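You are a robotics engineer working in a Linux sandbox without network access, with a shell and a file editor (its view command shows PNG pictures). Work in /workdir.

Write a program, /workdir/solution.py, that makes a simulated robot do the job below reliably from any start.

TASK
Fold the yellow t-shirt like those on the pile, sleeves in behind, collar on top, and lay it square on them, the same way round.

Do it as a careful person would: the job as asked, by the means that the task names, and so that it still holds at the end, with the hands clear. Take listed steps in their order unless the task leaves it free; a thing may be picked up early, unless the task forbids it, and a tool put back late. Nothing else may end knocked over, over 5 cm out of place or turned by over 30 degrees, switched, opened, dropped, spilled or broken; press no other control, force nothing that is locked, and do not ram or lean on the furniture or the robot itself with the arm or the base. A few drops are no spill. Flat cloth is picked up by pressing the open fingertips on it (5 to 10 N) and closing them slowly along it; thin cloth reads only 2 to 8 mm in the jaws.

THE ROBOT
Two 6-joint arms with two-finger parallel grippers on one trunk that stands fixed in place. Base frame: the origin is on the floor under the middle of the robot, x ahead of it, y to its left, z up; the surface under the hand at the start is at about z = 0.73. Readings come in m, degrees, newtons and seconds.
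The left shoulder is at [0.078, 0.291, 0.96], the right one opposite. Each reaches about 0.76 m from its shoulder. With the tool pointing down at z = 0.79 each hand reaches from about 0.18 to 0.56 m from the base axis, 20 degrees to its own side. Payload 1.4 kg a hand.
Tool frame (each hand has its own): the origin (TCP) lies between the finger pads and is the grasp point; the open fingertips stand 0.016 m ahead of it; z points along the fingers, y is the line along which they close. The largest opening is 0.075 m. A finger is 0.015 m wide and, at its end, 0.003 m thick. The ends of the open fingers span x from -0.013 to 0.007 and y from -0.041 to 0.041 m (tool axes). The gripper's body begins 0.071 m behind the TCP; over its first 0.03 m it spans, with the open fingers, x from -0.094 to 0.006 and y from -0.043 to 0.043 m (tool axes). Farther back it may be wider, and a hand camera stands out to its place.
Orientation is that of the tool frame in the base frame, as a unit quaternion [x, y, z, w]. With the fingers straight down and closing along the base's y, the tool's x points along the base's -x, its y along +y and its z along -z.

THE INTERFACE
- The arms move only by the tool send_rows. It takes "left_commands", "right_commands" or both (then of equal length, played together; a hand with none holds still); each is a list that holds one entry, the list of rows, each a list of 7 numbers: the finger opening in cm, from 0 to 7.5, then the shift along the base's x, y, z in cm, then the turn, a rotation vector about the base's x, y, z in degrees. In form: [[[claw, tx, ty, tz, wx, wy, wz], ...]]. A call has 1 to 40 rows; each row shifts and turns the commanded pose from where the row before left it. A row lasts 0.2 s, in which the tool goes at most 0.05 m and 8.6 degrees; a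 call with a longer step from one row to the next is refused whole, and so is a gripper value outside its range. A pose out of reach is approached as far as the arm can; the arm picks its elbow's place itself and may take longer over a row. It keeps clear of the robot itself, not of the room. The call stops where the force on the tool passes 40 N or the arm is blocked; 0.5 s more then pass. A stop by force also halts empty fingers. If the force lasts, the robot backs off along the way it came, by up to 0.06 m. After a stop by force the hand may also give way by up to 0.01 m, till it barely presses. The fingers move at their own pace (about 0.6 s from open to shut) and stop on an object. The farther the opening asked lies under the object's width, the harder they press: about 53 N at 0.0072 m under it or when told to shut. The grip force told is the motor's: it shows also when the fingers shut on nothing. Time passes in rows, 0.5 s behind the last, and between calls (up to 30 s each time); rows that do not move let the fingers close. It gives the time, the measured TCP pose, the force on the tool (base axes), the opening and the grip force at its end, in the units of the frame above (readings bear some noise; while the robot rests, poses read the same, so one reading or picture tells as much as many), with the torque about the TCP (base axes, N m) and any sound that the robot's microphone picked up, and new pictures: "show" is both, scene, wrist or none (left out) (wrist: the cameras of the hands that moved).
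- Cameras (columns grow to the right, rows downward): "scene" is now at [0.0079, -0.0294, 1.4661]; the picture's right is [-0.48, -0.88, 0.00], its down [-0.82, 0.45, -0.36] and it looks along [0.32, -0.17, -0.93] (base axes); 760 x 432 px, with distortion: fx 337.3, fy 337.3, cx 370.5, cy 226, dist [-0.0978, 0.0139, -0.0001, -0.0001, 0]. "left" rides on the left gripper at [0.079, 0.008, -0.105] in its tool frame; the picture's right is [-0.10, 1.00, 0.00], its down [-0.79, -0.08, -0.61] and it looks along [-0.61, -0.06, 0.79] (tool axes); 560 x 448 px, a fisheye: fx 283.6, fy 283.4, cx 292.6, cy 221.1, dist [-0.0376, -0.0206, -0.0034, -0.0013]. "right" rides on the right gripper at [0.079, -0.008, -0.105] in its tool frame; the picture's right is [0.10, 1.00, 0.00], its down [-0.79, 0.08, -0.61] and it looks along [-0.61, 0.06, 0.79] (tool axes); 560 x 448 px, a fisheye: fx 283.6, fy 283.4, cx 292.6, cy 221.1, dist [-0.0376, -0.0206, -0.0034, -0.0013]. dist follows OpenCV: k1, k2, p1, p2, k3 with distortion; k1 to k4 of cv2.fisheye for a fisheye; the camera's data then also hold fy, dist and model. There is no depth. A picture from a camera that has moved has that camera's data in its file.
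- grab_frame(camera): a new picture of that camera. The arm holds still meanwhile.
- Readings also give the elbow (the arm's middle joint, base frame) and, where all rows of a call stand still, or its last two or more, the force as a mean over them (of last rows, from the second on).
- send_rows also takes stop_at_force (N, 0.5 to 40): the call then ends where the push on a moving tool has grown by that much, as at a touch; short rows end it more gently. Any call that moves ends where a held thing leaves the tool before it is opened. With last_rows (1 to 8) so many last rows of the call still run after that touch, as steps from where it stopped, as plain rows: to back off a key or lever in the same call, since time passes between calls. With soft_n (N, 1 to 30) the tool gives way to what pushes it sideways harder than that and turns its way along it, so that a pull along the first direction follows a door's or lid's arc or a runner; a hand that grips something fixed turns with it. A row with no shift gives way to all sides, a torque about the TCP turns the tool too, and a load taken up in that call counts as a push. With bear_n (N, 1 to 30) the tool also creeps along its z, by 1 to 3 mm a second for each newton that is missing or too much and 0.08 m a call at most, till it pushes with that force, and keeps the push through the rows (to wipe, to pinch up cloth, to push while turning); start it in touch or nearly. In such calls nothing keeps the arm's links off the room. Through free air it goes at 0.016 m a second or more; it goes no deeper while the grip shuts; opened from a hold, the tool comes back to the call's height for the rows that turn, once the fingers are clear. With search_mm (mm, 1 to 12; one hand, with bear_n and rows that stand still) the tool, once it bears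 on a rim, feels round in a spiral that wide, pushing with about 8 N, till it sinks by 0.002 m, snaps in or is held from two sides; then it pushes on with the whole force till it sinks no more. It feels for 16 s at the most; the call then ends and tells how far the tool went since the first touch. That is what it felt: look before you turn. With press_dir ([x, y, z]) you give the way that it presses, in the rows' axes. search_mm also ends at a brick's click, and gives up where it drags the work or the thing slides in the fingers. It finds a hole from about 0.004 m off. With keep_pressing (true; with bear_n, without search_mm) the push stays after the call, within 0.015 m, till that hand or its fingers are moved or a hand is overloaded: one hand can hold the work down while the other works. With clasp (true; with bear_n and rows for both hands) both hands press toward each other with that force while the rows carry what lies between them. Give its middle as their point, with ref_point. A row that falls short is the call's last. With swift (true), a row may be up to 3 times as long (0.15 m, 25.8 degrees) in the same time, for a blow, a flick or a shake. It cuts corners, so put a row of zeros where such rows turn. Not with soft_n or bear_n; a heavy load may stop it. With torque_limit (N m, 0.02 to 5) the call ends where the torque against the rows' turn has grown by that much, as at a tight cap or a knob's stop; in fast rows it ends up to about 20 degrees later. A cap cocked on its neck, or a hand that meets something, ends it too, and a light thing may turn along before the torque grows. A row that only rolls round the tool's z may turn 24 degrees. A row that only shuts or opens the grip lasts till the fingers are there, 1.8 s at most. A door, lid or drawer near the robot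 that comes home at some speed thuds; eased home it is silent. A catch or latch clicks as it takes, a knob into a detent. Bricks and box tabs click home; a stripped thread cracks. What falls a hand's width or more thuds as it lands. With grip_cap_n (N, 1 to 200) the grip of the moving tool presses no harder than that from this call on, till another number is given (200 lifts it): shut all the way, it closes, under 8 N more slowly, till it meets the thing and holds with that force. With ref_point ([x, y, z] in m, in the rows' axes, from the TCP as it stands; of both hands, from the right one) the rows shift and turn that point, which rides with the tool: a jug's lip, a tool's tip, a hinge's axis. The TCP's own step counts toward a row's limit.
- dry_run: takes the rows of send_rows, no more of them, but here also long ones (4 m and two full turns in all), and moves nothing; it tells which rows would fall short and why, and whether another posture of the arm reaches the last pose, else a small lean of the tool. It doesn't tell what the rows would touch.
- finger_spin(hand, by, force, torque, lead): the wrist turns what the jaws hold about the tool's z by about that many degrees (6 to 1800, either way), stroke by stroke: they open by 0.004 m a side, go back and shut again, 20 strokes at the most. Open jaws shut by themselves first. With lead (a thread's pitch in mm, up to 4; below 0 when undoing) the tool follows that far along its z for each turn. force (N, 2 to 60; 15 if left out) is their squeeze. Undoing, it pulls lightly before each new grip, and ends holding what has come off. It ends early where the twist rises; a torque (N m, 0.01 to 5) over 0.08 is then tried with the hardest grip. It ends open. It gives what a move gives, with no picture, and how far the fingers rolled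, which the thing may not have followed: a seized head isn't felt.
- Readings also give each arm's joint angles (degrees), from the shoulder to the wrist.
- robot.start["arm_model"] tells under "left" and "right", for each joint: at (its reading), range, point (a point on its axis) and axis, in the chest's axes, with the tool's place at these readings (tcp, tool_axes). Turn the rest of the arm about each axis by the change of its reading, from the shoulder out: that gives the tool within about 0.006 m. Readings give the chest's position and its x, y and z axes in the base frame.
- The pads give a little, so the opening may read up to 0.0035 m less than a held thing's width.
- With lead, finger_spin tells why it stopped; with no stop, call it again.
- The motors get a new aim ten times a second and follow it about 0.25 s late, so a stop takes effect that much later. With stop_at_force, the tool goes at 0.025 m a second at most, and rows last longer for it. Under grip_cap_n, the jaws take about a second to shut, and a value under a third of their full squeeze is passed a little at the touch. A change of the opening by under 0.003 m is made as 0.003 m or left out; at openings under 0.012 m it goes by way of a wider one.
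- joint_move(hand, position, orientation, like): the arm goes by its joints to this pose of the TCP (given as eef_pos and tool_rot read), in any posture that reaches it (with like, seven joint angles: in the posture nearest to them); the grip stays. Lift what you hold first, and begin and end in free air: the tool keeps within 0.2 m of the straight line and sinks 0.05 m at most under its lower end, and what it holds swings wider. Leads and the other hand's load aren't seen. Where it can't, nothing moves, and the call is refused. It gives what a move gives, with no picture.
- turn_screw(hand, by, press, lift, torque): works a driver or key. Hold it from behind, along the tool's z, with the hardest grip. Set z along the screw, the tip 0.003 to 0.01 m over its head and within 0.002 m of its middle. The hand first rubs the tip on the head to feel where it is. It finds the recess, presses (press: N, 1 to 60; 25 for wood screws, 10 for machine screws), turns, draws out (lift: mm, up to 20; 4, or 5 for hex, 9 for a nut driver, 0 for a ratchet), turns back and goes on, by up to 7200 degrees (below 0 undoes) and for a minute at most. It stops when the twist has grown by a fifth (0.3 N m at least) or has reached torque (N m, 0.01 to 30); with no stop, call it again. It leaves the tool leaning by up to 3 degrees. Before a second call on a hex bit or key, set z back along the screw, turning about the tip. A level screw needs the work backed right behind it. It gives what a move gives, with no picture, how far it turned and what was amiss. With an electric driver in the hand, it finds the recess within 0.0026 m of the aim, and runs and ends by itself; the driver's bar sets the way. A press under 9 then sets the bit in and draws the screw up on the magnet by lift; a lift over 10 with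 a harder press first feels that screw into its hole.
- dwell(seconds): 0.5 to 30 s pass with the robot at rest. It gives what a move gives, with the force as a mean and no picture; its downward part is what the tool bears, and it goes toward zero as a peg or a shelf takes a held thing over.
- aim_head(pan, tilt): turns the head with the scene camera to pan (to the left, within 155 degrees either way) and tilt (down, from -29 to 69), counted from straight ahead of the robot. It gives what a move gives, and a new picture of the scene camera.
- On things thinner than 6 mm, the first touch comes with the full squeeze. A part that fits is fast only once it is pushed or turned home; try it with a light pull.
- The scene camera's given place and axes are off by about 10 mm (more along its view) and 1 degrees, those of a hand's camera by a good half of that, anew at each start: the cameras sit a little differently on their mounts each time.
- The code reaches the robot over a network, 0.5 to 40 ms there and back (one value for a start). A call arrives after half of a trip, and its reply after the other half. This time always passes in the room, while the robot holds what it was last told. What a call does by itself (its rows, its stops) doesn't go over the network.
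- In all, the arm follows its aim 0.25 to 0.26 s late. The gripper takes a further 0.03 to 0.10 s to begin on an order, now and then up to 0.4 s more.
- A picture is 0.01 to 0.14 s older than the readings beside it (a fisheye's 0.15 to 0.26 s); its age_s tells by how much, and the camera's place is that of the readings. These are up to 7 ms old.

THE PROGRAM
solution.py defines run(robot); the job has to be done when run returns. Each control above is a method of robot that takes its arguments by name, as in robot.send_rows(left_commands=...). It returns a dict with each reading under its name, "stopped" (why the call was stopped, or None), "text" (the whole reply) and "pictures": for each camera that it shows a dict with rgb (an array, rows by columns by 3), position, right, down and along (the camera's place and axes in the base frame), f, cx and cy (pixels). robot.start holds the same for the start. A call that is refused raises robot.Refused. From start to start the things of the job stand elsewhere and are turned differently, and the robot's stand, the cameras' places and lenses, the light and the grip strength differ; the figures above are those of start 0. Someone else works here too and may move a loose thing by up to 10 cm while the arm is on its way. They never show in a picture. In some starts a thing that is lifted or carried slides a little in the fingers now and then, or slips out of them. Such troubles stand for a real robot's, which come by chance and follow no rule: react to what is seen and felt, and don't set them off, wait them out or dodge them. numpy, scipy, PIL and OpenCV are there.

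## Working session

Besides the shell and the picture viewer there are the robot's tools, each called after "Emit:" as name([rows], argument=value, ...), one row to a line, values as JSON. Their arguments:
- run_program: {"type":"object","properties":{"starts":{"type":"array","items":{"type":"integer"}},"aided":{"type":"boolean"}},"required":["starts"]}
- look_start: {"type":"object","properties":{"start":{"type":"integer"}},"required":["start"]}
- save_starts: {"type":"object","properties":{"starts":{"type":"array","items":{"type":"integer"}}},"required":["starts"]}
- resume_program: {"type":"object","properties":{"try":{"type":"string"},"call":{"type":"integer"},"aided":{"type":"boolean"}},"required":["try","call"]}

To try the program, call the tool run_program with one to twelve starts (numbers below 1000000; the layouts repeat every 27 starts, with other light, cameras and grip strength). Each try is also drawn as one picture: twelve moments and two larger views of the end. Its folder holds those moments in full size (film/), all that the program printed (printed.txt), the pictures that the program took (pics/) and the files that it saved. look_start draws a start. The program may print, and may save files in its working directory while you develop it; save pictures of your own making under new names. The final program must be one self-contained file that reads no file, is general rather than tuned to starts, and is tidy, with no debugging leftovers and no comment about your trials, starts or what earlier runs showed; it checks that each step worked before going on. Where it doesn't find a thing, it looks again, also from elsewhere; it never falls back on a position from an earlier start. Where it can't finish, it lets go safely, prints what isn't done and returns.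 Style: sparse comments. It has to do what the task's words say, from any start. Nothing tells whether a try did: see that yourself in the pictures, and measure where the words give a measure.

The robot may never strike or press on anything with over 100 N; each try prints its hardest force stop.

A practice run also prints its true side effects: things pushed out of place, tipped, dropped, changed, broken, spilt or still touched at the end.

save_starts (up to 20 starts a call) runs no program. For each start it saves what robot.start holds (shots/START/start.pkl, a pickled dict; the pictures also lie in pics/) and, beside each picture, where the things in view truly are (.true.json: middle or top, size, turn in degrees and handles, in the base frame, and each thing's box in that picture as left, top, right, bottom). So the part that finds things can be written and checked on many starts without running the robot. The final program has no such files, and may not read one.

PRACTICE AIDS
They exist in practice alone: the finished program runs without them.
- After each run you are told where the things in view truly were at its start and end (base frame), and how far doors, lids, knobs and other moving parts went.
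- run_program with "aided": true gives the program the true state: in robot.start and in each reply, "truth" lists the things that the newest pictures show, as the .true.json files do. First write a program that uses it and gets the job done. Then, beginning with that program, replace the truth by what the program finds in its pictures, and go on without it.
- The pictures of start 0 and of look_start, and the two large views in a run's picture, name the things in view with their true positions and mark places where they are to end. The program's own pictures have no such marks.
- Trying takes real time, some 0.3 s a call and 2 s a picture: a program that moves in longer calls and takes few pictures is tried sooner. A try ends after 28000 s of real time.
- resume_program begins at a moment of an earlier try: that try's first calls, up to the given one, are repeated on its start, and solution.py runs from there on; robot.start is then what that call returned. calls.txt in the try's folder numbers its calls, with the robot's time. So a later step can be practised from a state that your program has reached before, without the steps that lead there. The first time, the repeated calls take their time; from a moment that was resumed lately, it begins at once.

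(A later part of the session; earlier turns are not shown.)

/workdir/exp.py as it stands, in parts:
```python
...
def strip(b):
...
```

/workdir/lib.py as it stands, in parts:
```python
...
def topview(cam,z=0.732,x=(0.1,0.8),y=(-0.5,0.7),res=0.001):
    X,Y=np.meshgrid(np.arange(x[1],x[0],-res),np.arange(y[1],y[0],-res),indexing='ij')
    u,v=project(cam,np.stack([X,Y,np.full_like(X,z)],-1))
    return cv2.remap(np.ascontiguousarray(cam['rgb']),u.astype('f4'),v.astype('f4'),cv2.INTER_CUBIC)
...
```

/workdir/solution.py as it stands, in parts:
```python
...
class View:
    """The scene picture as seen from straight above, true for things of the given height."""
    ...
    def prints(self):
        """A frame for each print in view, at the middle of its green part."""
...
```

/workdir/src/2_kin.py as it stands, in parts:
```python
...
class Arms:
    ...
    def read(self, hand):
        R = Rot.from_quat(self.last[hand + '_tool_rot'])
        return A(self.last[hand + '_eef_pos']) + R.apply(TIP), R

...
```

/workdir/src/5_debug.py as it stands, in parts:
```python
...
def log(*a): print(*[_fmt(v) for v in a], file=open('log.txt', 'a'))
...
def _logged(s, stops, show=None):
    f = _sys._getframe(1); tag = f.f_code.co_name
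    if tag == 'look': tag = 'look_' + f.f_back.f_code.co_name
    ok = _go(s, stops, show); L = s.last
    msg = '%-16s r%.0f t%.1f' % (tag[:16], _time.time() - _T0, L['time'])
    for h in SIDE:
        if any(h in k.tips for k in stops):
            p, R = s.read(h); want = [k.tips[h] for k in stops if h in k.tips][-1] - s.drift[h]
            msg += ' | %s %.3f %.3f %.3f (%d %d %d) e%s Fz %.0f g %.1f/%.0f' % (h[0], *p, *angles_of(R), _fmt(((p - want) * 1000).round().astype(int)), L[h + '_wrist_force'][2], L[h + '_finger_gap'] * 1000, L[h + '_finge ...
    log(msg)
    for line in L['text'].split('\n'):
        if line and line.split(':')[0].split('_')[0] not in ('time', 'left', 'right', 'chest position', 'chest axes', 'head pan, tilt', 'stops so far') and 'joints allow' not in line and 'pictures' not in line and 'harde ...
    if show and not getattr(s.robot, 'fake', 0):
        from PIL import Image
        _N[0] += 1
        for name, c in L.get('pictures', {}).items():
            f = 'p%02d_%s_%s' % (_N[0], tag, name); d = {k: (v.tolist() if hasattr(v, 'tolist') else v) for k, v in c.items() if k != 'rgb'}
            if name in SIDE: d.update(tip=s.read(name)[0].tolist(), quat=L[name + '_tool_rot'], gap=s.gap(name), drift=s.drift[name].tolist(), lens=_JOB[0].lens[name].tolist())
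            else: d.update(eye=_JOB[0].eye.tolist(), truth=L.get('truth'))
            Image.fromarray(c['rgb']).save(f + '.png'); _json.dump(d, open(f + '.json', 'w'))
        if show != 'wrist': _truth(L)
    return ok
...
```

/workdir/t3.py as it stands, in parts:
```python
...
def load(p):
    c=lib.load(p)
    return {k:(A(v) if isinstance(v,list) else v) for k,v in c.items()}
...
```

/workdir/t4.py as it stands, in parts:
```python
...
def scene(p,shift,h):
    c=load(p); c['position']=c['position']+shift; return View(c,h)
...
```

Emit:
run_program(starts=[3,10,24,19,16,12,8,7,6,20,5,14], aided=true)

```text
start 3: the program ran to its end; ended at 129 s after 42 calls; force stops 0; side effects: none; picture: runs/025_start3/film.png
truly, at the start (base frame, m): yellow t-shirt middle [0.403, -0.061, 0.732], its own corners (two of the hem, then the upper outer ends) [[0.194, 0.084, 0.732], [0.202, -0.217, 0.732], [0.51, -0.288, 0.733], [0.497, 0.172, 0.733]], the middle of its top edge [0.583, -0.056, 0.732], 100% lying open; folded yellow t-shirt middle [0.376, 0.347, 0.76], turned -85.0 degrees; checked towel middle [0.256, -0.441, 0.752], its own corners [[0.225, -0.335, 0.731], [0.184, -0.404, 0.731], [0.321, -0.559, 0.731], [0.336, -0.385, 0.737]], 22% lying open; folded yellow t-shirt middle [0.37, 0.352, 0.74], turned -88.0 degrees; teal tray middle [0.522, -0.46, 0.742], turned -90.0 degrees
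truly, at the end (base frame, m): yellow t-shirt middle [0.352, 0.35, 0.79], its own corners (two of the hem, then the upper outer ends) [[0.326, 0.423, 0.773], [0.394, 0.288, 0.775], [0.415, 0.26, 0.782], [0.404, 0.357, 0.796]], the middle of its top edge [0.426, 0.327, 0.794], 24% lying open; folded yellow t-shirt middle [0.376, 0.347, 0.76], turned -85.0 degrees; folded yellow t-shirt middle [0.37, 0.352, 0.74], turned -88.0 degrees; checked towel middle [0.256, -0.441, 0.752], its own corners [[0.225, -0.335, 0.731], [0.184, -0.404, 0.731], [0.321, -0.559, 0.731], [0.336, -0.385, 0.737]], 22% lying open; teal tray middle [0.522, -0.46, 0.742], turned -90.0 degrees
truly, parts that move: second window handle turns from 0 (shut) to 90 (open) degrees: 0 at the start, 0 to 0 on the way, 0 at the end

start 10: the program ran to its end; ended at 121 s after 52 calls; force stops 2, the hardest at 46 N; side effects: none; picture: runs/025_start10/film.png
truly, at the start (base frame, m): yellow t-shirt middle [0.411, -0.02, 0.732], its own corners (two of the hem, then the upper outer ends) [[0.209, 0.135, 0.732], [0.202, -0.166, 0.732], [0.506, -0.253, 0.733], [0.517, 0.208, 0.733]], the middle of its top edge [0.591, -0.024, 0.732], 100% lying open; checked towel middle [0.256, -0.441, 0.752], its own corners [[0.225, -0.335, 0.731], [0.184, -0.404, 0.731], [0.321, -0.559, 0.731], [0.336, -0.385, 0.737]], 22% lying open; folded yellow t-shirt middle [0.394, 0.407, 0.76], turned -96.0 degrees; folded yellow t-shirt middle [0.388, 0.412, 0.74], turned -99.0 degrees; teal tray middle [0.522, -0.46, 0.742], turned -90.0 degrees
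truly, at the end (base frame, m): yellow t-shirt middle [0.498, -0.029, 0.739], its own corners (two of the hem, then the upper outer ends) [[0.325, -0.022, 0.736], [0.34, -0.158, 0.733], [0.526, -0.204, 0.734], [0.585, 0.004, 0.731]], the middle of its top edge [0.648, -0.016, 0.733], 63% lying open; checked towel middle [0.256, -0.441, 0.752], its own corners [[0.225, -0.335, 0.731], [0.184, -0.404, 0.731], [0.321, -0.559, 0.731], [0.336, -0.385, 0.737]], 22% lying open; teal tray middle [0.522, -0.46, 0.742], turned -90.0 degrees; folded yellow t-shirt middle [0.394, 0.407, 0.76], turned -96.0 degrees
Not done: the shirt is not folded on the pile; the fingers do not take the cloth

start 24: the program ran to its end; ended at 10 s after 9 calls; force stops 0; side effects: none; picture: runs/025_start24/film.png
truly, at the start (base frame, m): yellow t-shirt middle [0.424, 0.062, 0.732], its own corners (two of the hem, then the upper outer ends) [[0.242, 0.24, 0.732], [0.2, -0.058, 0.732], [0.491, -0.18, 0.733], [0.556, 0.276, 0.733]], the middle of its top edge [0.602, 0.037, 0.732], 100% lying open; folded yellow t-shirt middle [0.551, 0.469, 0.76], turned -88.0 degrees; checked towel middle [0.306, -0.391, 0.752], its own corners [[0.275, -0.285, 0.731], [0.234, -0.354, 0.731], [0.371, -0.509, 0.731], [0.386, -0.335, 0.737]], 22% lying open; folded yellow t-shirt middle [0.545, 0.473, 0.74], turned -90.0 degrees
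truly, at the end (base frame, m): yellow t-shirt middle [0.424, 0.062, 0.732], its own corners (two of the hem, then the upper outer ends) [[0.242, 0.24, 0.732], [0.2, -0.058, 0.732], [0.491, -0.18, 0.733], [0.556, 0.276, 0.733]], the middle of its top edge [0.602, 0.037, 0.732], 100% lying open; checked towel middle [0.306, -0.391, 0.752], its own corners [[0.275, -0.285, 0.731], [0.234, -0.354, 0.731], [0.371, -0.509, 0.731], [0.386, -0.335, 0.737]], 22% lying open; folded yellow t-shirt middle [0.551, 0.469, 0.76], turned -88.0 degrees; teal tray middle [0.572, -0.41, 0.742], turned -90.0 degrees; folded yellow t-shirt middle [0.545, 0.473, 0.74], turned -90.0 degrees
Not done: the shirt is not folded on the pile; the pile is not seen

start 19: the program ran to its end; ended at 151 s after 48 calls; force stops 1, the hardest at 40 N; side effects: none; picture: runs/025_start19/film.png
truly, at the start (base frame, m): yellow t-shirt middle [0.409, 0.01, 0.732], its own corners (two of the hem, then the upper outer ends) [[0.198, 0.152, 0.732], [0.21, -0.149, 0.732], [0.519, -0.216, 0.733], [0.501, 0.244, 0.733]], the middle of its top edge [0.589, 0.017, 0.732], 100% lying open; checked towel middle [0.256, -0.441, 0.752], its own corners [[0.225, -0.335, 0.731], [0.184, -0.404, 0.731], [0.321, -0.559, 0.731], [0.336, -0.385, 0.737]], 22% lying open; folded yellow t-shirt middle [0.468, 0.353, 0.76], turned -84.0 degrees; folded yellow t-shirt middle [0.462, 0.359, 0.74], turned -86.0 degrees
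truly, at the end (base frame, m): yellow t-shirt middle [0.462, 0.352, 0.787], its own corners (two of the hem, then the upper outer ends) [[0.442, 0.424, 0.786], [0.548, 0.3, 0.772], [0.525, 0.317, 0.794], [0.479, 0.384, 0.803]], the middle of its top edge [0.553, 0.353, 0.784], 29% lying open; folded yellow t-shirt middle [0.468, 0.353, 0.76], turned -84.0 degrees; checked towel middle [0.256, -0.441, 0.752], its own corners [[0.225, -0.335, 0.731], [0.184, -0.404, 0.731], [0.321, -0.559, 0.731], [0.336, -0.385, 0.737]], 22% lying open; folded yellow t-shirt middle [0.462, 0.359, 0.74], turned -86.0 degrees; second window handle middle [0.679, -0.244, 1.327], turned to 0.0 degrees (shut 0.0, open 90.0); teal tray middle [0.522, -0.46, 0.742], turned -90.0 degrees
truly, parts that move: second window handle turns from 0 (shut) to 90 (open) degrees: 0 at the start, 0 to 0 on the way, 0 at the end

start 16: the program ran to its end; ended at 119 s after 40 calls; force stops 0; side effects: none; picture: runs/025_start16/film.png
truly, at the start (base frame, m): yellow t-shirt middle [0.466, -0.034, 0.732], its own corners (two of the hem, then the upper outer ends) [[0.271, 0.129, 0.732], [0.251, -0.171, 0.732], [0.551, -0.271, 0.733], [0.582, 0.188, 0.733]], the middle of its top edge [0.646, -0.047, 0.732], 100% lying open; folded yellow t-shirt middle [0.321, 0.321, 0.76], turned -82.0 degrees; folded yellow t-shirt middle [0.314, 0.328, 0.74], turned -85.0 degrees; checked towel middle [0.306, -0.491, 0.752], its own corners [[0.275, -0.385, 0.731], [0.234, -0.454, 0.731], [0.371, -0.609, 0.731], [0.386, -0.435, 0.737]], 22% lying open
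truly, at the end (base frame, m): yellow t-shirt middle [0.304, 0.335, 0.786], its own corners (two of the hem, then the upper outer ends) [[0.326, 0.428, 0.75], [0.44, 0.279, 0.751], [0.368, 0.299, 0.775], [0.333, 0.335, 0.777]], the middle of its top edge [0.378, 0.356, 0.794], 29% lying open; folded yellow t-shirt middle [0.321, 0.321, 0.76], turned -82.0 degrees; folded yellow t-shirt middle [0.314, 0.328, 0.74], turned -85.0 degrees; checked towel middle [0.306, -0.491, 0.752], its own corners [[0.275, -0.385, 0.731], [0.234, -0.454, 0.731], [0.371, -0.609, 0.731], [0.386, -0.435, 0.737]], 22% lying open

start 12: the program ran to its end; ended at 176 s after 56 calls; force stops 0; side effects: none; picture: runs/025_start12/film.png
truly, at the start (base frame, m): yellow t-shirt middle [0.406, 0.053, 0.732], its own corners (two of the hem, then the upper outer ends) [[0.195, 0.195, 0.732], [0.208, -0.106, 0.732], [0.517, -0.173, 0.733], [0.497, 0.287, 0.733]], the middle of its top edge [0.586, 0.061, 0.732], 100% lying open; checked towel middle [0.256, -0.341, 0.752], its own corners [[0.225, -0.235, 0.731], [0.184, -0.304, 0.731], [0.321, -0.459, 0.731], [0.336, -0.285, 0.737]], 22% lying open; folded yellow t-shirt middle [0.414, 0.509, 0.76], turned -110.0 degrees; folded yellow t-shirt middle [0.406, 0.515, 0.74], turned -113.0 degrees
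truly, at the end (base frame, m): yellow t-shirt middle [0.378, 0.439, 0.791], its own corners (two of the hem, then the upper outer ends) [[0.487, 0.334, 0.732], [0.391, 0.408, 0.794], [0.425, 0.454, 0.778], [0.411, 0.468, 0.785]], the middle of its top edge [0.459, 0.442, 0.787], 22% lying open; checked towel middle [0.256, -0.341, 0.752], its own corners [[0.225, -0.235, 0.731], [0.184, -0.304, 0.731], [0.321, -0.459, 0.731], [0.336, -0.285, 0.737]], 22% lying open; folded yellow t-shirt middle [0.397, 0.478, 0.76], turned -110.0 degrees; folded yellow t-shirt middle [0.388, 0.481, 0.74], turned -113.0 degrees; teal tray middle [0.522, -0.36, 0.742], turned -90.0 degrees
truly, parts that move: second window handle turns from 0 (shut) to 90 (open) degrees: 0 at the start, 0 to 0 on the way, 0 at the end

start 8: the program ran to its end; ended at 163 s after 55 calls; force stops 2, the hardest at 40 N; side effects: none; picture: runs/025_start8/film.png
truly, at the start (base frame, m): yellow t-shirt middle [0.425, 0.026, 0.732], its own corners (two of the hem, then the upper outer ends) [[0.216, 0.171, 0.732], [0.224, -0.13, 0.732], [0.532, -0.201, 0.733], [0.519, 0.259, 0.733]], the middle of its top edge [0.605, 0.031, 0.732], 100% lying open; folded yellow t-shirt middle [0.388, 0.383, 0.76], turned -67.0 degrees; folded yellow t-shirt middle [0.38, 0.389, 0.74], turned -70.0 degrees; checked towel middle [0.256, -0.441, 0.752], its own corners [[0.225, -0.335, 0.731], [0.184, -0.404, 0.731], [0.321, -0.559, 0.731], [0.336, -0.385, 0.737]], 22% lying open; teal tray middle [0.522, -0.46, 0.742], turned -90.0 degrees
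truly, at the end (base frame, m): yellow t-shirt middle [0.463, -0.036, 0.751], its own corners (two of the hem, then the upper outer ends) [[0.416, -0.019, 0.732], [0.437, -0.071, 0.731], [0.505, -0.047, 0.731], [0.49, 0.056, 0.731]], the middle of its top edge [0.553, -0.026, 0.732], 25% lying open; folded yellow t-shirt middle [0.389, 0.355, 0.76], turned -61.0 degrees; folded yellow t-shirt middle [0.38, 0.381, 0.74], turned -69.0 degrees; checked towel middle [0.256, -0.441, 0.752], its own corners [[0.225, -0.335, 0.731], [0.184, -0.404, 0.731], [0.321, -0.559, 0.731], [0.336, -0.385, 0.737]], 22% lying open; teal tray middle [0.522, -0.46, 0.742], turned -90.0 degrees

start 7: the program ran to its end; ended at 161 s after 58 calls; force stops 0; side effects: none; picture: runs/025_start7/film.png
truly, at the start (base frame, m): yellow t-shirt middle [0.492, -0.072, 0.732], its own corners (two of the hem, then the upper outer ends) [[0.271, 0.054, 0.732], [0.306, -0.245, 0.732], [0.619, -0.289, 0.733], [0.565, 0.169, 0.733]], the middle of its top edge [0.671, -0.051, 0.732], 100% lying open; checked towel middle [0.356, -0.492, 0.752], its own corners [[0.325, -0.385, 0.731], [0.284, -0.454, 0.731], [0.421, -0.609, 0.731], [0.436, -0.435, 0.737]], 22% lying open; folded yellow t-shirt middle [0.512, 0.317, 0.76], turned -104.0 degrees; folded yellow t-shirt middle [0.505, 0.323, 0.74], turned -107.0 degrees
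truly, at the end (base frame, m): yellow t-shirt middle [0.485, 0.329, 0.788], its own corners (two of the hem, then the upper outer ends) [[0.488, 0.408, 0.772], [0.487, 0.242, 0.772], [0.533, 0.318, 0.781], [0.539, 0.32, 0.772]], the middle of its top edge [0.574, 0.298, 0.772], 27% lying open; checked towel middle [0.356, -0.492, 0.752], its own corners [[0.325, -0.385, 0.731], [0.284, -0.454, 0.731], [0.421, -0.609, 0.731], [0.436, -0.435, 0.737]], 22% lying open; folded yellow t-shirt middle [0.512, 0.317, 0.76], turned -104.0 degrees; folded yellow t-shirt middle [0.505, 0.323, 0.74], turned -107.0 degrees
truly, parts that move: door lever turns from 0 (shut) to 40 (open) degrees: -0 at the start, -0 to -0 on the way, -0 at the end

start 6: the program ran to its end; ended at 87 s after 38 calls; force stops 9, the hardest at 64 N; side effects: none; picture: runs/025_start6/film.png
truly, at the start (base frame, m): yellow t-shirt middle [0.382, 0.021, 0.732], its own corners (two of the hem, then the upper outer ends) [[0.18, 0.176, 0.732], [0.174, -0.125, 0.733], [0.478, -0.212, 0.733], [0.488, 0.249, 0.733]], the middle of its top edge [0.562, 0.017, 0.732], 100% lying open; checked towel middle [0.257, -0.391, 0.752], its own corners [[0.225, -0.285, 0.731], [0.184, -0.354, 0.731], [0.321, -0.508, 0.731], [0.336, -0.335, 0.737]], 22% lying open; folded yellow t-shirt middle [0.408, 0.45, 0.76], turned -84.0 degrees; folded yellow t-shirt middle [0.401, 0.457, 0.74], turned -87.0 degrees; teal tray middle [0.522, -0.41, 0.742], turned -90.0 degrees
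truly, at the end (base frame, m): yellow t-shirt middle [0.423, 0.015, 0.733], its own corners (two of the hem, then the upper outer ends) [[0.207, 0.148, 0.732], [0.244, -0.151, 0.732], [0.55, -0.187, 0.731], [0.516, 0.238, 0.732]], the middle of its top edge [0.587, 0.005, 0.732], 97% lying open; folded yellow t-shirt middle [0.408, 0.45, 0.76], turned -84.0 degrees; folded yellow t-shirt middle [0.401, 0.457, 0.74], turned -87.0 degrees; teal tray middle [0.522, -0.41, 0.742], turned -90.0 degrees; checked towel middle [0.257, -0.391, 0.752], its own corners [[0.225, -0.285, 0.731], [0.184, -0.354, 0.731], [0.321, -0.508, 0.731], [0.336, -0.335, 0.737]], 22% lying open
Not done: the shirt is not folded on the pile; the fingers do not take the cloth

start 20: the program ran to its end; ended at 129 s after 40 calls; force stops 0; side effects: none; picture: runs/025_start20/film.png
truly, at the start (base frame, m): yellow t-shirt middle [0.406, -0.05, 0.732], its own corners (two of the hem, then the upper outer ends) [[0.213, 0.116, 0.732], [0.19, -0.184, 0.732], [0.489, -0.287, 0.733], [0.524, 0.172, 0.733]], the middle of its top edge [0.585, -0.063, 0.732], 100% lying open; folded yellow t-shirt middle [0.316, 0.335, 0.76], turned -79.0 degrees; folded yellow t-shirt middle [0.309, 0.341, 0.74], turned -81.0 degrees; checked towel middle [0.256, -0.491, 0.752], its own corners [[0.225, -0.385, 0.731], [0.184, -0.454, 0.731], [0.321, -0.609, 0.731], [0.336, -0.435, 0.737]], 22% lying open
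truly, at the end (base frame, m): yellow t-shirt middle [0.297, 0.32, 0.79], its own corners (two of the hem, then the upper outer ends) [[0.284, 0.41, 0.799], [0.358, 0.251, 0.772], [0.336, 0.341, 0.781], [0.336, 0.35, 0.774]], the middle of its top edge [0.388, 0.325, 0.772], 25% lying open; folded yellow t-shirt middle [0.316, 0.335, 0.76], turned -79.0 degrees; folded yellow t-shirt middle [0.309, 0.341, 0.74], turned -81.0 degrees; checked towel middle [0.256, -0.491, 0.752], its own corners [[0.225, -0.385, 0.731], [0.184, -0.454, 0.731], [0.321, -0.609, 0.731], [0.336, -0.435, 0.737]], 22% lying open; teal tray middle [0.522, -0.51, 0.742], turned -90.0 degrees
truly, parts that move: second window handle turns from 0 (shut) to 90 (open) degrees: 0 at the start, 0 to 0 on the way, 0 at the end

start 5: the program ran to its end; ended at 108 s after 36 calls; force stops 0; side effects: none; picture: runs/025_start5/film.png
truly, at the start (base frame, m): yellow t-shirt middle [0.382, -0.122, 0.732], its own corners (two of the hem, then the upper outer ends) [[0.17, 0.019, 0.732], [0.184, -0.282, 0.732], [0.493, -0.347, 0.733], [0.472, 0.113, 0.733]], the middle of its top edge [0.562, -0.113, 0.732], 100% lying open; folded yellow t-shirt middle [0.356, 0.284, 0.76], turned -103.0 degrees; folded yellow t-shirt middle [0.349, 0.29, 0.74], turned -106.0 degrees; checked towel middle [0.307, -0.541, 0.752], its own corners [[0.275, -0.435, 0.731], [0.234, -0.504, 0.731], [0.371, -0.658, 0.731], [0.386, -0.485, 0.737]], 22% lying open
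truly, at the end (base frame, m): yellow t-shirt middle [0.307, 0.289, 0.782], its own corners (two of the hem, then the upper outer ends) [[0.328, 0.319, 0.772], [0.337, 0.229, 0.772], [0.352, 0.279, 0.779], [0.354, 0.293, 0.771]], the middle of its top edge [0.408, 0.259, 0.772], 29% lying open; folded yellow t-shirt middle [0.356, 0.284, 0.76], turned -103.0 degrees; folded yellow t-shirt middle [0.349, 0.29, 0.74], turned -106.0 degrees; checked towel middle [0.307, -0.541, 0.752], its own corners [[0.275, -0.435, 0.731], [0.234, -0.504, 0.731], [0.371, -0.658, 0.731], [0.386, -0.485, 0.737]], 22% lying open; second window handle middle [0.729, -0.344, 1.327], turned to 0.0 degrees (shut 0.0, open 90.0)
truly, parts that move: door lever turns from 0 (shut) to 40 (open) degrees: -0 at the start, -0 to -0 on the way, -0 at the end; second window handle turns from 0 (shut) to 90 (open) degrees: 0 at the start, 0 to 0 on the way, 0 at the end

start 14: the program ran to its end; ended at 110 s after 36 calls; force stops 0; side effects: none; picture: runs/025_start14/film.png
truly, at the start (base frame, m): yellow t-shirt middle [0.385, -0.056, 0.732], its own corners (two of the hem, then the upper outer ends) [[0.176, 0.089, 0.732], [0.184, -0.212, 0.732], [0.492, -0.284, 0.733], [0.48, 0.177, 0.733]], the middle of its top edge [0.565, -0.051, 0.732], 100% lying open; checked towel middle [0.306, -0.441, 0.752], its own corners [[0.275, -0.335, 0.731], [0.234, -0.404, 0.731], [0.371, -0.559, 0.731], [0.386, -0.385, 0.737]], 22% lying open; folded yellow t-shirt middle [0.381, 0.391, 0.76], turned -115.0 degrees; folded yellow t-shirt middle [0.373, 0.398, 0.74], turned -118.0 degrees; teal tray middle [0.572, -0.46, 0.742], turned -90.0 degrees
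truly, at the end (base frame, m): yellow t-shirt middle [0.351, 0.402, 0.787], its own corners (two of the hem, then the upper outer ends) [[0.364, 0.454, 0.772], [0.35, 0.343, 0.772], [0.408, 0.406, 0.772], [0.404, 0.43, 0.776]], the middle of its top edge [0.434, 0.355, 0.772], 27% lying open; folded yellow t-shirt middle [0.38, 0.39, 0.76], turned -115.0 degrees; checked towel middle [0.306, -0.441, 0.752], its own corners [[0.275, -0.335, 0.731], [0.234, -0.404, 0.731], [0.371, -0.559, 0.731], [0.386, -0.385, 0.737]], 22% lying open; folded yellow t-shirt middle [0.372, 0.396, 0.74], turned -118.0 degrees
```

```bash
cd /workdir; cat > seq.py <<'EOF'
import sys,glob,json,numpy as np,cv2,lib
from PIL import Image, ImageDraw
run=sys.argv[1]; S=sys.argv[2].split(','); res=float(sys.argv[3]) if len(sys.argv)>3 else 0.0021
def norm(a):
    a=a.astype(float); return np.clip((a/np.percentile(a,98))**0.8*235,0,255).astype('u1')
rows=[]
for s in S:
    P=sorted(glob.glob(f'runs/{run}_start{s}/p*look*scene.png')); row=[]
    for tag,k in (('fold_side',0),('fold_side',1),('fold_half',-1),('',-1)):
        Q=[p for p in P if tag in p]
        if len(Q)<=max(k,0): row.append(None); continue
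        p=Q[k]; c=lib.load(p[:-4]); c['position']=np.array(c['position'])+c['eye']; T=c.get('truth') or []
        t=[t for t in T if t['name']=='yellow t-shirt']; 
        m=np.array(t[0]['centre']) if t else np.array([0.42,0,0.73]) if tag else np.array([0.4,0.36,0.79])
        w=0.23 if tag=='fold_side' else 0.16; r=res*w/0.23
        im=Image.fromarray(norm(lib.topview(c,z=0.735 if m[2]<0.77 else 0.785,x=(m[0]-w,m[0]+w),y=(m[1]-w,m[1]+w),res=r)))
        ImageDraw.Draw(im).text((3,3),s+' '+p.split('/')[-1][:-10],fill='red'); row.append(im)
    rows.append(row)
n=int(0.46/res)+1; per=(len(S)+1)//2 if len(S)>4 else len(S)
W=Image.new('RGB',(n*4*(2 if len(S)>4 else 1),n*per))
for i,row in enumerate(rows):
    for j,im in enumerate(row):
        if im: W.paste(im,((i//per*4+j)*n,i%per*n))
W.save('v/a.png')
EOF
python3 seq.py 025 3,10,24,19,16,12,8,7,6,20,5,14; cat > rep.py <<'EOF'
import sys,re
run=sys.argv[1]
for s in sys.argv[2].split(','):
    L=open(f'runs/{run}_start{s}/log.txt').read().split('\n'); out=[]; last=''
    for l in L:
        if l.startswith('    !'):
            m=re.search(r'(left|right).*?(limit at 40|other arm|robot.s body|leant on something, up to \d+|joint \d|blocked|stretch|left the tool|slid)',l); e='!%s:%s'%(last,(m[1][0]+' '+m[2][-12:]) if m else l[5:60])
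            if e not in out: out.append(e)
        elif re.search(r' r\d+ t',l):
            last=l[:16].strip()
            if last in('pinch','gather') and re.search(r'g [\d.]+/[1-9]\d',l): out.append(last[0]+' '+','.join(re.findall(r'g ([\d.]+)/\d+',l)))
        elif '#AGAIN' in l: out.append('AGAIN '+l[9:40])
        elif '#side ' in l: out.append('S'+' '.join(l.split()[1:3]))
        elif 'locate' in l and float(re.search(r'k ([\d.]+)',l)[1])<0.6: out.append('k'+re.search(r'k ([\d.]+)',l)[1])
    print(s,' | '.join(out))
EOF
python3 rep.py 025 3,10,24,19,16,12,8,7,6,20,5,14
```

```text
3 S1 left | p 4.0 | S-1 left | p 3.3 | p 3.3,3.0 | k0.54 | AGAIN the cloth is not where it was s | k0.53 | g 6.6,5.9
10 S1 right | p 3.8 | !fold_side: stopped in row 14 (right hand): the force on the tool  | S-1 left | p 1.8 | p 2.8 | !take_crease:r ing, up to 5 | !pinch:r robot's body | !pinch:r ing, up to 7 | !pinch:r ing, up to 6 | !pinch:r ing, up to 5 | !pinch:r ing, up to 4 | AGAIN the fingers do not take the clo | S-1 right | p 3.8 | p 0.0 | p 0.0 | p 0.0 | AGAIN the fingers do not take the clo | S-1 left | k0.55 | p 3.2 | p 0.0 | !pinch:r limit at 40 | AGAIN the fingers do not take the clo | !let_go:r robot's body | !look_retreat:r robot's body
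24 AGAIN the flat shirt and the pile are | AGAIN the flat shirt and the pile are | AGAIN the pile is not seen
19 S-1 left | AGAIN the cloth is not where it was s | S1 right | p 3.9 | p 2.4 | !fold_side:r limit at 40 | S-1 left | k0.44 | AGAIN the cloth is not where it was s | S-1 left | k0.52 | p 2.9 | k0.57 | p 3.7,3.7 | k0.57 | g 3.7,5.6 | !gather:l ng, up to 15 | !gather:l ng, up to 13 | g 4.3
16 S-1 right | p 3.6 | S1 left | p 3.4 | p 4.3 | p 3.7,2.7 | g 8.7,5.4 | !gather:l ing, up to 9 | !gather:l ing, up to 7 | !gather:l ing, up to 8 | g 4.1 | !stack:l ing, up to 7
12 S-1 left | p 1.9 | p 1.9 | AGAIN the fingers do not take the clo | S-1 left | p 3.2 | p 4.2 | S1 right | p 3.8 | p 3.8 | p 2.6,4.2 | !gather:l blocked | k0.00
8 S-1 left | p 1.6 | p 1.6 | p 1.8 | AGAIN the fingers do not take the clo | S-1 left | p 1.8 | S1 right | p 2.1 | p 1.8 | !pinch:r blocked | !fold_side:r limit at 40 | AGAIN the cloth is not where it was s | p 4.5,4.6 | !gather:l limit at 40
7 S1 left | AGAIN the cloth is not where it was s | S1 left | p 3.2 | !take_crease:r other arm | !pinch:r other arm | !pinch:r ing, up to 4 | !pinch:r ing, up to 5 | AGAIN the fingers do not take the clo | S1 left | p 4.2 | p 4.3 | S-1 right | k0.39 | AGAIN the cloth is not where it was s | S-1 right | k0.44 | p 3.5 | !pinch:l other arm | p 4.2 | p 2.4,5.0 | g 8.2,7.4
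6 k0.50 | AGAIN the cloth is not where it was s | k0.34 | S-1 right | p 3.3 | !take_crease:l other arm | !take_crease:r other arm | !pinch:l other arm | AGAIN the fingers do not take the clo | S-1 right | k0.59 | !pinch:r ng, up to 40 | !pinch:r blocked | !pinch:r ng, up to 21 | !pinch:r ng, up to 14 | !pinch:r limit at 40 | !pinch:r ng, up to 19 | !pinch:r ng, up to 13 | AGAIN the fingers do not take the clo | !let_go:r limit at 40 | S-1 right | !take_crease: stopped in row 2 (right hand): the force on the tool p | !pinch: stopped in row 4 (right hand): the force on the tool p | !pinch:r stretch | !pinch: stopped in row 5 (right hand): the force on the tool p | AGAIN the fingers do not take the clo
20 S1 left | p 3.4 | !take_crease:r ing, up to 4 | p 3.4 | !fold_side:l ing, up to 8 | S-1 left | AGAIN the cloth is not where it was s | S-1 left | p 3.4 | p 3.7 | p 3.7,6.1 | g 6.8,8.8
5 S1 right | p 3.6 | p 3.6 | S-1 right | p 2.8 | p 4.4 | p 4.4,6.0 | g 8.0,8.4
14 S1 left | p 3.6 | p 4.0 | S-1 right | p 3.2 | p 4.0 | p 4.3,3.6 | g 7.6,7.6
```

View /workdir/v/a.png

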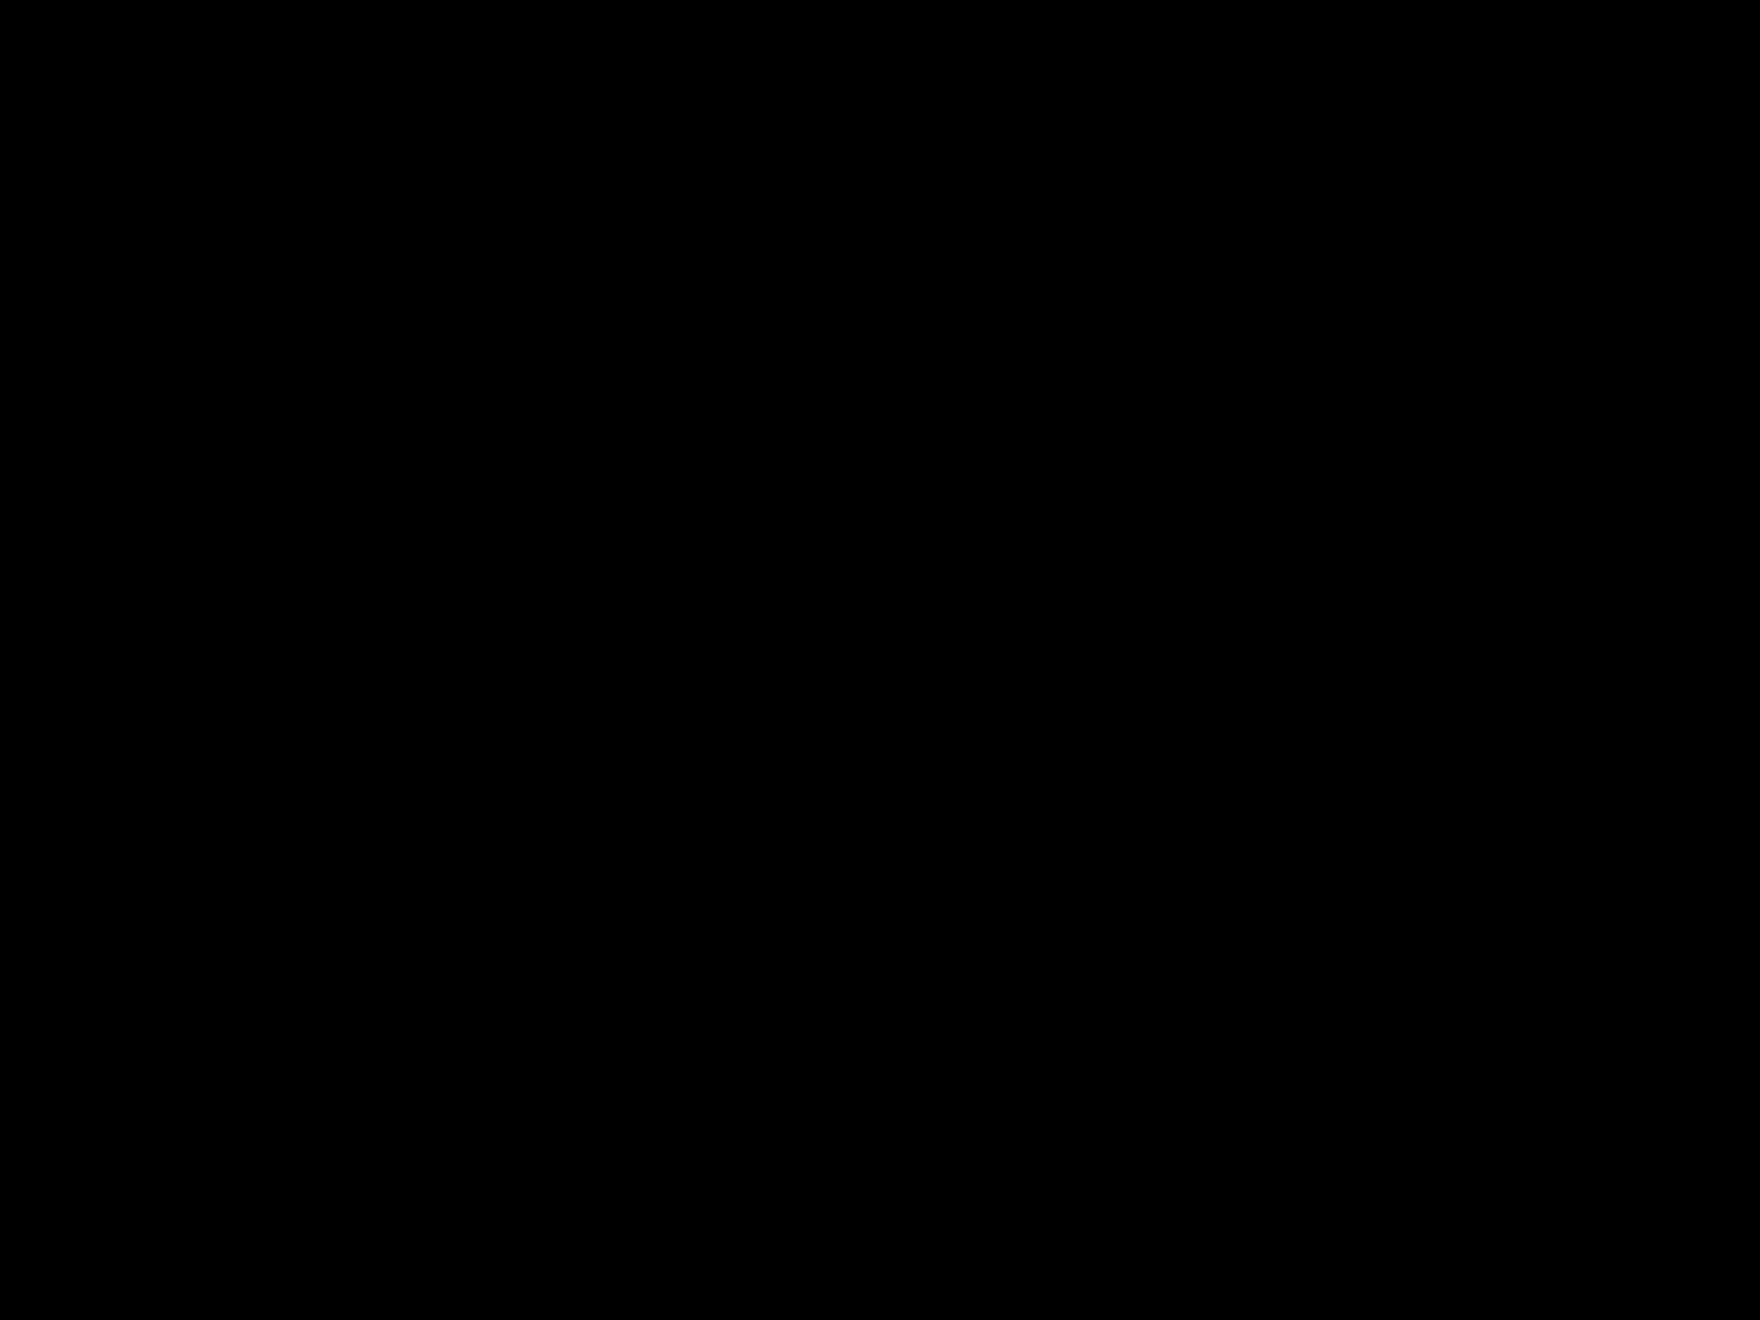

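```bash
cd /workdir; ls runs/025_start14 runs/025_start14/pics | tr '\n' ' '; cut -c1-210 runs/025_start14/log.txt
```

```text
runs/025_start14: calls.txt film film.png log.txt pics printed.txt solution.py  runs/025_start14/pics: 000_left.json 000_left.png 000_right.json 000_right.png 000_scene.json 000_scene.png 001_scene.json 001_scene.png 002_scene.json 002_scene.png 003_left.json 003_left.png 003_right.json 003_right.png 004_left.json 004_left.png 004_right.json 004_right.png 006_left.json 006_left.png 008_left.json 008_left.png 008_right.json 008_right.png 016_scene.json 016_scene.png 017_left.json 017_left.png 017_right.json 017_right.png 018_right.json 018_right.png 021_left.json 021_left.png 021_right.json 021_right.png 028_scene.json 028_scene.png 029_left.json 029_left.png 029_right.json 029_right.png 036_scene.json 036_scene.png 037_left.json 037_left.png 037_right.json 037_right.png 040_left.json 040_left.png 040_right.json 040_right.png 042_left.json 042_left.png 042_right.json 042_right.png 043_left.json 043_left.png 043_right.json 043_right.png 043_scene.json 043_scene.png 045_left.json 045_left.png 045_right.json 045_right.png 048_scene.json 048_scene.png variant {'ahead': 0.07, 'lift': 0.15, 'behind': 0.08}
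look_survey      r7 t3.2 | l 0.360 0.328 1.079 (0 49 0) e[0,-2,-1] Fz 3 g 74.9/0 | r 0.360 -0.328 1.079 (0 49 0) e[0,2,-1] Fz 1 g 74.9/0
calibrate        r18 t7.8 | l 0.287 0.049 0.793 (1 0 0) e[2,4,3] Fz 0 g 49.0/0 | r 0.288 -0.149 0.792 (1 0 0) e[-1,-4,2] Fz -0 g 49.0/0
  #lens l[-0.001,-0.003,0.006] r[-0.004,-0.001,0.008]
   locate l change [29,21] d [29,21,0] rot [1,0,-1] k 1.00 n 80
   locate r change [28,0] d [28,0,0] rot [1,0,0] k 1.00 n 103
  #sides [(234, 1), (405, -1)]
  #side 1 left [0.207,-0.052,0.73] 1.151 [0.219,0.0,0.73] 0.000
take_crease      r35 t12.9 | l 0.484 0.031 0.793 (0 29 -1) e[-4,-2,3] Fz 0 g 40.0/0 | r 0.248 -0.096 0.806 (-1 -15 0) e[2,-1,1] Fz 0 g 40.0/0
   locate l change [-6,-9] d [24,14,-4] rot [3,1,-2] k 1.00 n 245
take_crease      r38 t14.2 | l 0.533 0.019 0.755 (0 31 0) e[-3,-4,5] Fz 1 g 40.0/0
   locate l change [-2,-10] d [20,3,2] rot [5,0,-1] k 0.87 n 210
pinch            r81 t17.6 | l 0.551 0.028 0.739 (1 39 -4) e[36,-21,49] Fz 11 g 3.6/18
take_crease      r110 t19.3 | l 0.539 0.034 0.748 (1 22 -7) e[-1,-1,4] Fz -0 g 3.6/18 | r 0.240 0.035 0.757 (0 -15 0) e[4,0,2] Fz 1 g 40.0/0
   locate r change [-7,-4] d [20,-7,1] rot [-4,-1,0] k 1.00 n 154
pinch            r158 t22.2 | r 0.237 0.038 0.734 (0 -18 1) e[-1,7,22] Fz 8 g 4.0/18
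fold_side        r223 t25.8 | l 0.551 -0.072 0.872 (-2 33 -14) e[-5,6,-16] Fz -1 g 3.6/18 | r 0.255 -0.066 0.885 (-1 0 8) e[2,3,-3] Fz 0 g 4.0/17
fold_side        r284 t29.6 | l 0.557 0.077 0.746 (0 29 -4) e[1,-3,4] Fz 0 g 3.6/18 | r 0.256 0.088 0.745 (0 -8 4) e[3,-2,3] Fz 1 g 4.0/17
let_go           r308 t31.7 | l 0.558 0.187 0.819 (0 28 -4) e[3,-1,-3] Fz -1 g 29.9/0 | r 0.253 -0.003 0.819 (0 -9 3) e[1,-1,-3] Fz 0 g 29.5/0
look_fold_side   r314 t34.5 | l 0.342 0.329 1.075 (0 49 0) e[0,-1,-5] Fz -2 g 29.9/0 | r 0.336 -0.323 1.071 (0 47 0) e[-2,0,-9] Fz -2 g 29.5/0
  #side -1 right [0.227,0.017,0.73] -0.199 [0.227,0.009,0.73] -0.199
take_crease      r322 t38.3 | l 0.246 0.066 0.808 (0 -16 0) e[0,3,3] Fz 0 g 38.9/0 | r 0.515 -0.079 0.794 (0 32 0) e[-1,-1,4] Fz 0 g 38.5/0
   locate r change [0,-3] d [22,-10,6] rot [-2,-2,-1] k 0.94 n 219
take_crease      r326 t39.5 | r 0.558 -0.055 0.755 (0 32 0) e[1,0,5] Fz 1 g 38.5/0
   locate r change [2,4] d [24,-6,3] rot [-1,-2,0] k 0.93 n 182
pinch            r365 t42.4 | r 0.566 -0.054 0.736 (0 40 2) e[38,16,47] Fz 10 g 3.2/15
take_crease      r396 t44.2 | l 0.237 -0.065 0.759 (0 -16 0) e[1,2,4] Fz 1 g 38.9/0 | r 0.557 -0.058 0.748 (0 29 0) e[3,1,4] Fz 0 g 3.2/14
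   locate l change [1,24] d [19,25,0] rot [1,0,-3] k 1.00 n 104
pinch            r443 t47.0 | l 0.232 -0.091 0.737 (0 -17 -2) e[1,-8,26] Fz 8 g 4.0/17
fold_side        r504 t50.7 | l 0.233 0.044 0.877 (1 -2 -10) e[0,-4,-1] Fz 1 g 4.0/15 | r 0.553 0.077 0.862 (1 34 14) e[-4,-5,-16] Fz -0 g 3.2/14
fold_side        r561 t54.2 | l 0.233 -0.098 0.747 (0 -17 0) e[1,2,5] Fz 1 g 4.0/16 | r 0.558 -0.060 0.749 (0 25 1) e[2,6,7] Fz 1 g 3.2/14
let_go           r589 t56.5 | l 0.230 -0.010 0.818 (0 -18 0) e[-2,-1,-4] Fz -2 g 29.9/0 | r 0.558 -0.170 0.815 (0 24 0) e[2,5,-7] Fz -2 g 30.2/0
look_fold_side   r594 t59.2 | l 0.338 0.305 1.080 (0 49 0) e[-2,1,0] Fz -0 g 29.9/0 | r 0.337 -0.323 1.074 (0 49 0) e[1,1,-6] Fz -2 g 30.2/0
  #strip [0.427,0.003,0.73] 4.482 [[0.085,-0.086],[0.084,-0.084],[0.084,-0.083],[0.081,-0.08],[0.079,-0.084]]
fold_half        r603 t63.2 | l 0.400 0.041 0.768 (-85 28 0) e[-3,3,3] Fz 0 g 38.9/0 | r 0.405 -0.055 0.770 (94 28 0) e[-2,-3,5] Fz 1 g 39.2/0
   locate l change [14,-6] d [34,19,2] rot [2,1,-1] k 0.87 n 238
   locate r change [14,8] d [39,1,3] rot [-1,1,0] k 0.82 n 283
pinch            r647 t66.5 | l 0.394 0.037 0.739 (-85 33 3) e[22,-18,31] Fz 12 g 4.3/54 | r 0.399 -0.053 0.735 (94 32 -4) e[23,16,27] Fz 12 g 3.6/55
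fold_half        r690 t69.4 | l 0.463 0.050 0.881 (-85 27 0) e[-2,2,1] Fz -1 g 4.3/55 | r 0.469 -0.052 0.884 (94 28 0) e[0,0,4] Fz -1 g 3.2/54
fold_half        r740 t72.4 | l 0.316 0.033 0.754 (-85 28 0) e[6,-3,4] Fz -0 g 4.3/54 | r 0.320 -0.062 0.752 (94 28 0) e[6,3,2] Fz 2 g 3.2/54
let_go           r766 t74.5 | l 0.302 0.133 0.830 (-85 27 0) e[-1,-2,0] Fz -2 g 29.9/0 | r 0.311 -0.164 0.828 (94 27 0) e[4,1,-2] Fz 0 g 30.6/0
look_fold_half   r772 t77.9 | l 0.328 0.309 1.077 (0 49 0) e[0,0,-3] Fz -1 g 29.9/0 | r 0.324 -0.329 1.079 (0 50 0) e[2,1,-1] Fz 0 g 30.6/0
  #pile [0.407,0.39,0.73] -26.780 0.000
stack            r782 t83.0 | l 0.401 0.418 0.838 (-27 19 -20) e[3,2,7] Fz 2 g 15.1/0 | r 0.345 0.341 0.837 (-26 13 46) e[-1,-3,6] Fz 0 g 15.5/0
   locate l change [-3,-17] d [29,4,1] rot [-2,-1,0] k 0.83 n 247
   locate r change [-9,-8] d [29,-9,0] rot [-1,0,0] k 0.90 n 231
stack            r784 t84.5 | l 0.380 0.458 0.914 (-26 18 -21) e[-1,-4,-7] Fz 0 g 15.1/0 | r 0.318 0.353 0.906 (-26 2 49) e[-2,0,-15] Fz -2 g 15.5/0
  #packet [0.415,-0.005,0.73] -3.594 [[0.082,-0.084],[0.092,-0.087],[0.099,-0.095],[0.094,-0.093],[0.095,-0.093],[0.072,-0.092]] [-0.096,-0.095] [0.099,0.099]
gather           r792 t88.5 | l 0.391 0.069 0.790 (-3 10 -12) e[1,-1,6] Fz 1 g 55.8/0 | r 0.376 -0.097 0.788 (-3 10 12) e[4,0,4] Fz 2 g 56.2/0
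   locate l change [-1,-2] d [31,19,0] rot [3,0,1] k 0.95 n 292
   locate r change [-9,-1] d [29,-1,0] rot [-2,-2,0] k 0.76 n 328
gather           r856 t92.8 | l 0.387 0.036 0.745 (-4 11 -31) e[6,-8,18] Fz 6 g 7.6/50 | r 0.383 -0.060 0.743 (-2 12 31) e[10,7,16] Fz 7 g 7.6/52
stack            r910 t95.4 | l 0.413 0.038 0.908 (-2 10 -33) e[-4,1,-12] Fz -2 g 7.6/49 | r 0.407 -0.066 0.909 (-4 11 33) e[-3,-2,-11] Fz -1 g 7.6/51
stack            r991 t99.8 | l 0.445 0.413 0.922 (-18 17 -24) e[-3,-5,2] Fz -1 g 7.6/49 | r 0.394 0.319 0.920 (-27 21 51) e[-1,-6,0] Fz -1 g 7.6/50
stack            r1056 t103.2 | l 0.374 0.454 0.790 (-26 11 -34) e[-1,0,3] Fz 0 g 7.6/49 | r 0.324 0.360 0.799 (-26 8 48) e[2,-2,12] Fz 2 g 7.6/51
stack            r1088 t105.9 | l 0.400 0.509 0.916 (-23 13 -13) e[-1,1,-1] Fz 1 g 29.5/0 | r 0.293 0.306 0.904 (-25 2 46) e[-2,-3,-13] Fz -2 g 30.2/0
look_stack       r1093 t109.9 | l 0.328 0.326 1.081 (0 49 0) e[-1,1,1] Fz 3 g 29.5/0 | r 0.331 -0.319 1.076 (0 49 0) e[0,0,-4] Fz -2 g 30.2/0
```

```bash
cd /workdir; sed -i "s/if show and not getattr(s.robot, 'fake', 0):/if show and type(s.robot).__name__ != 'Fake':/" src/5_debug.py; ls runs/025_start14/pics/016*; python3 - <<'EOF'
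import glob,json,os,re,shutil
for d in glob.glob('runs/025_start*'):
    tags=re.findall(r'^(look_\w+) ',open(d+'/log.txt').read(),re.M)
    P=sorted(glob.glob(d+'/pics/*_scene.png'))
    P=[p for p in P if not os.path.exists(p.replace('scene','left'))]
    # drop aim_head pictures
    calls=open(d+'/calls.txt').read()
    print(d,len(tags),len(P))
print(calls[:600])
EOF
```

```text
runs/025_start14/pics/016_scene.json
runs/025_start14/pics/016_scene.png
runs/025_start12 8 9
runs/025_start8 7 8
runs/025_start10 6 7
runs/025_start14 5 6
runs/025_start5 5 6
runs/025_start6 5 6
runs/025_start16 5 6
runs/025_start7 8 9
runs/025_start19 7 8
runs/025_start3 6 7
runs/025_start20 6 7
runs/025_start24 6 9
1 1.2 s aim_head
2 3.2 s send_rows
3 4.2 s send_rows
4 5.2 s aim_head
5 6.0 s send_rows
6 7.0 s send_rows
7 8.1 s aim_head
8 8.8 s send_rows
9 10.2 s send_rows
```

```bash
cd /workdir; python3 - <<'EOF'
import glob,json,os,re,shutil,sys
import solution as S, lib, numpy as np
for d in glob.glob('runs/025_start*'):
    if d.endswith('24'): continue
    L=open(d+'/log.txt').read()
    tags=re.findall(r'^(look_\w+) ',L,re.M)
    P=sorted(glob.glob(d+'/pics/*_scene.png'))
    P=[p for p in P if not os.path.exists(p.replace('scene','left'))][1:]
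    for i,(t,p) in enumerate(zip(tags,P)):
        c=lib.load(p[:-4]); 
        for k in ('position','right','down','along'): c[k]=np.array(c[k])
        v=S.View(c,0.003); m=v.prints(); m.sort(key=lambda m:m.origin[1])
        j=json.load(open(p[:-4]+'.json')); j['eye']=[0,0,0]
        if m:
            o=m[0].origin; 
            if 'side' in t: o=o-[0.07,0,0]
            if 'stack' in t: o=o+[-0.03,-0.03,0.06] if o[1]>0.2 else o
            j['truth']=[dict(name='yellow t-shirt',centre=o.tolist())]
        shutil.copy(p,f'{d}/p{i:02d}_{t}_scene.png'); json.dump(j,open(f'{d}/p{i:02d}_{t}_scene.json','w'))
EOF
python3 seq.py 025 3,10,19,16,12,8,7,6,20,5,14
```

```text
(no output)
```

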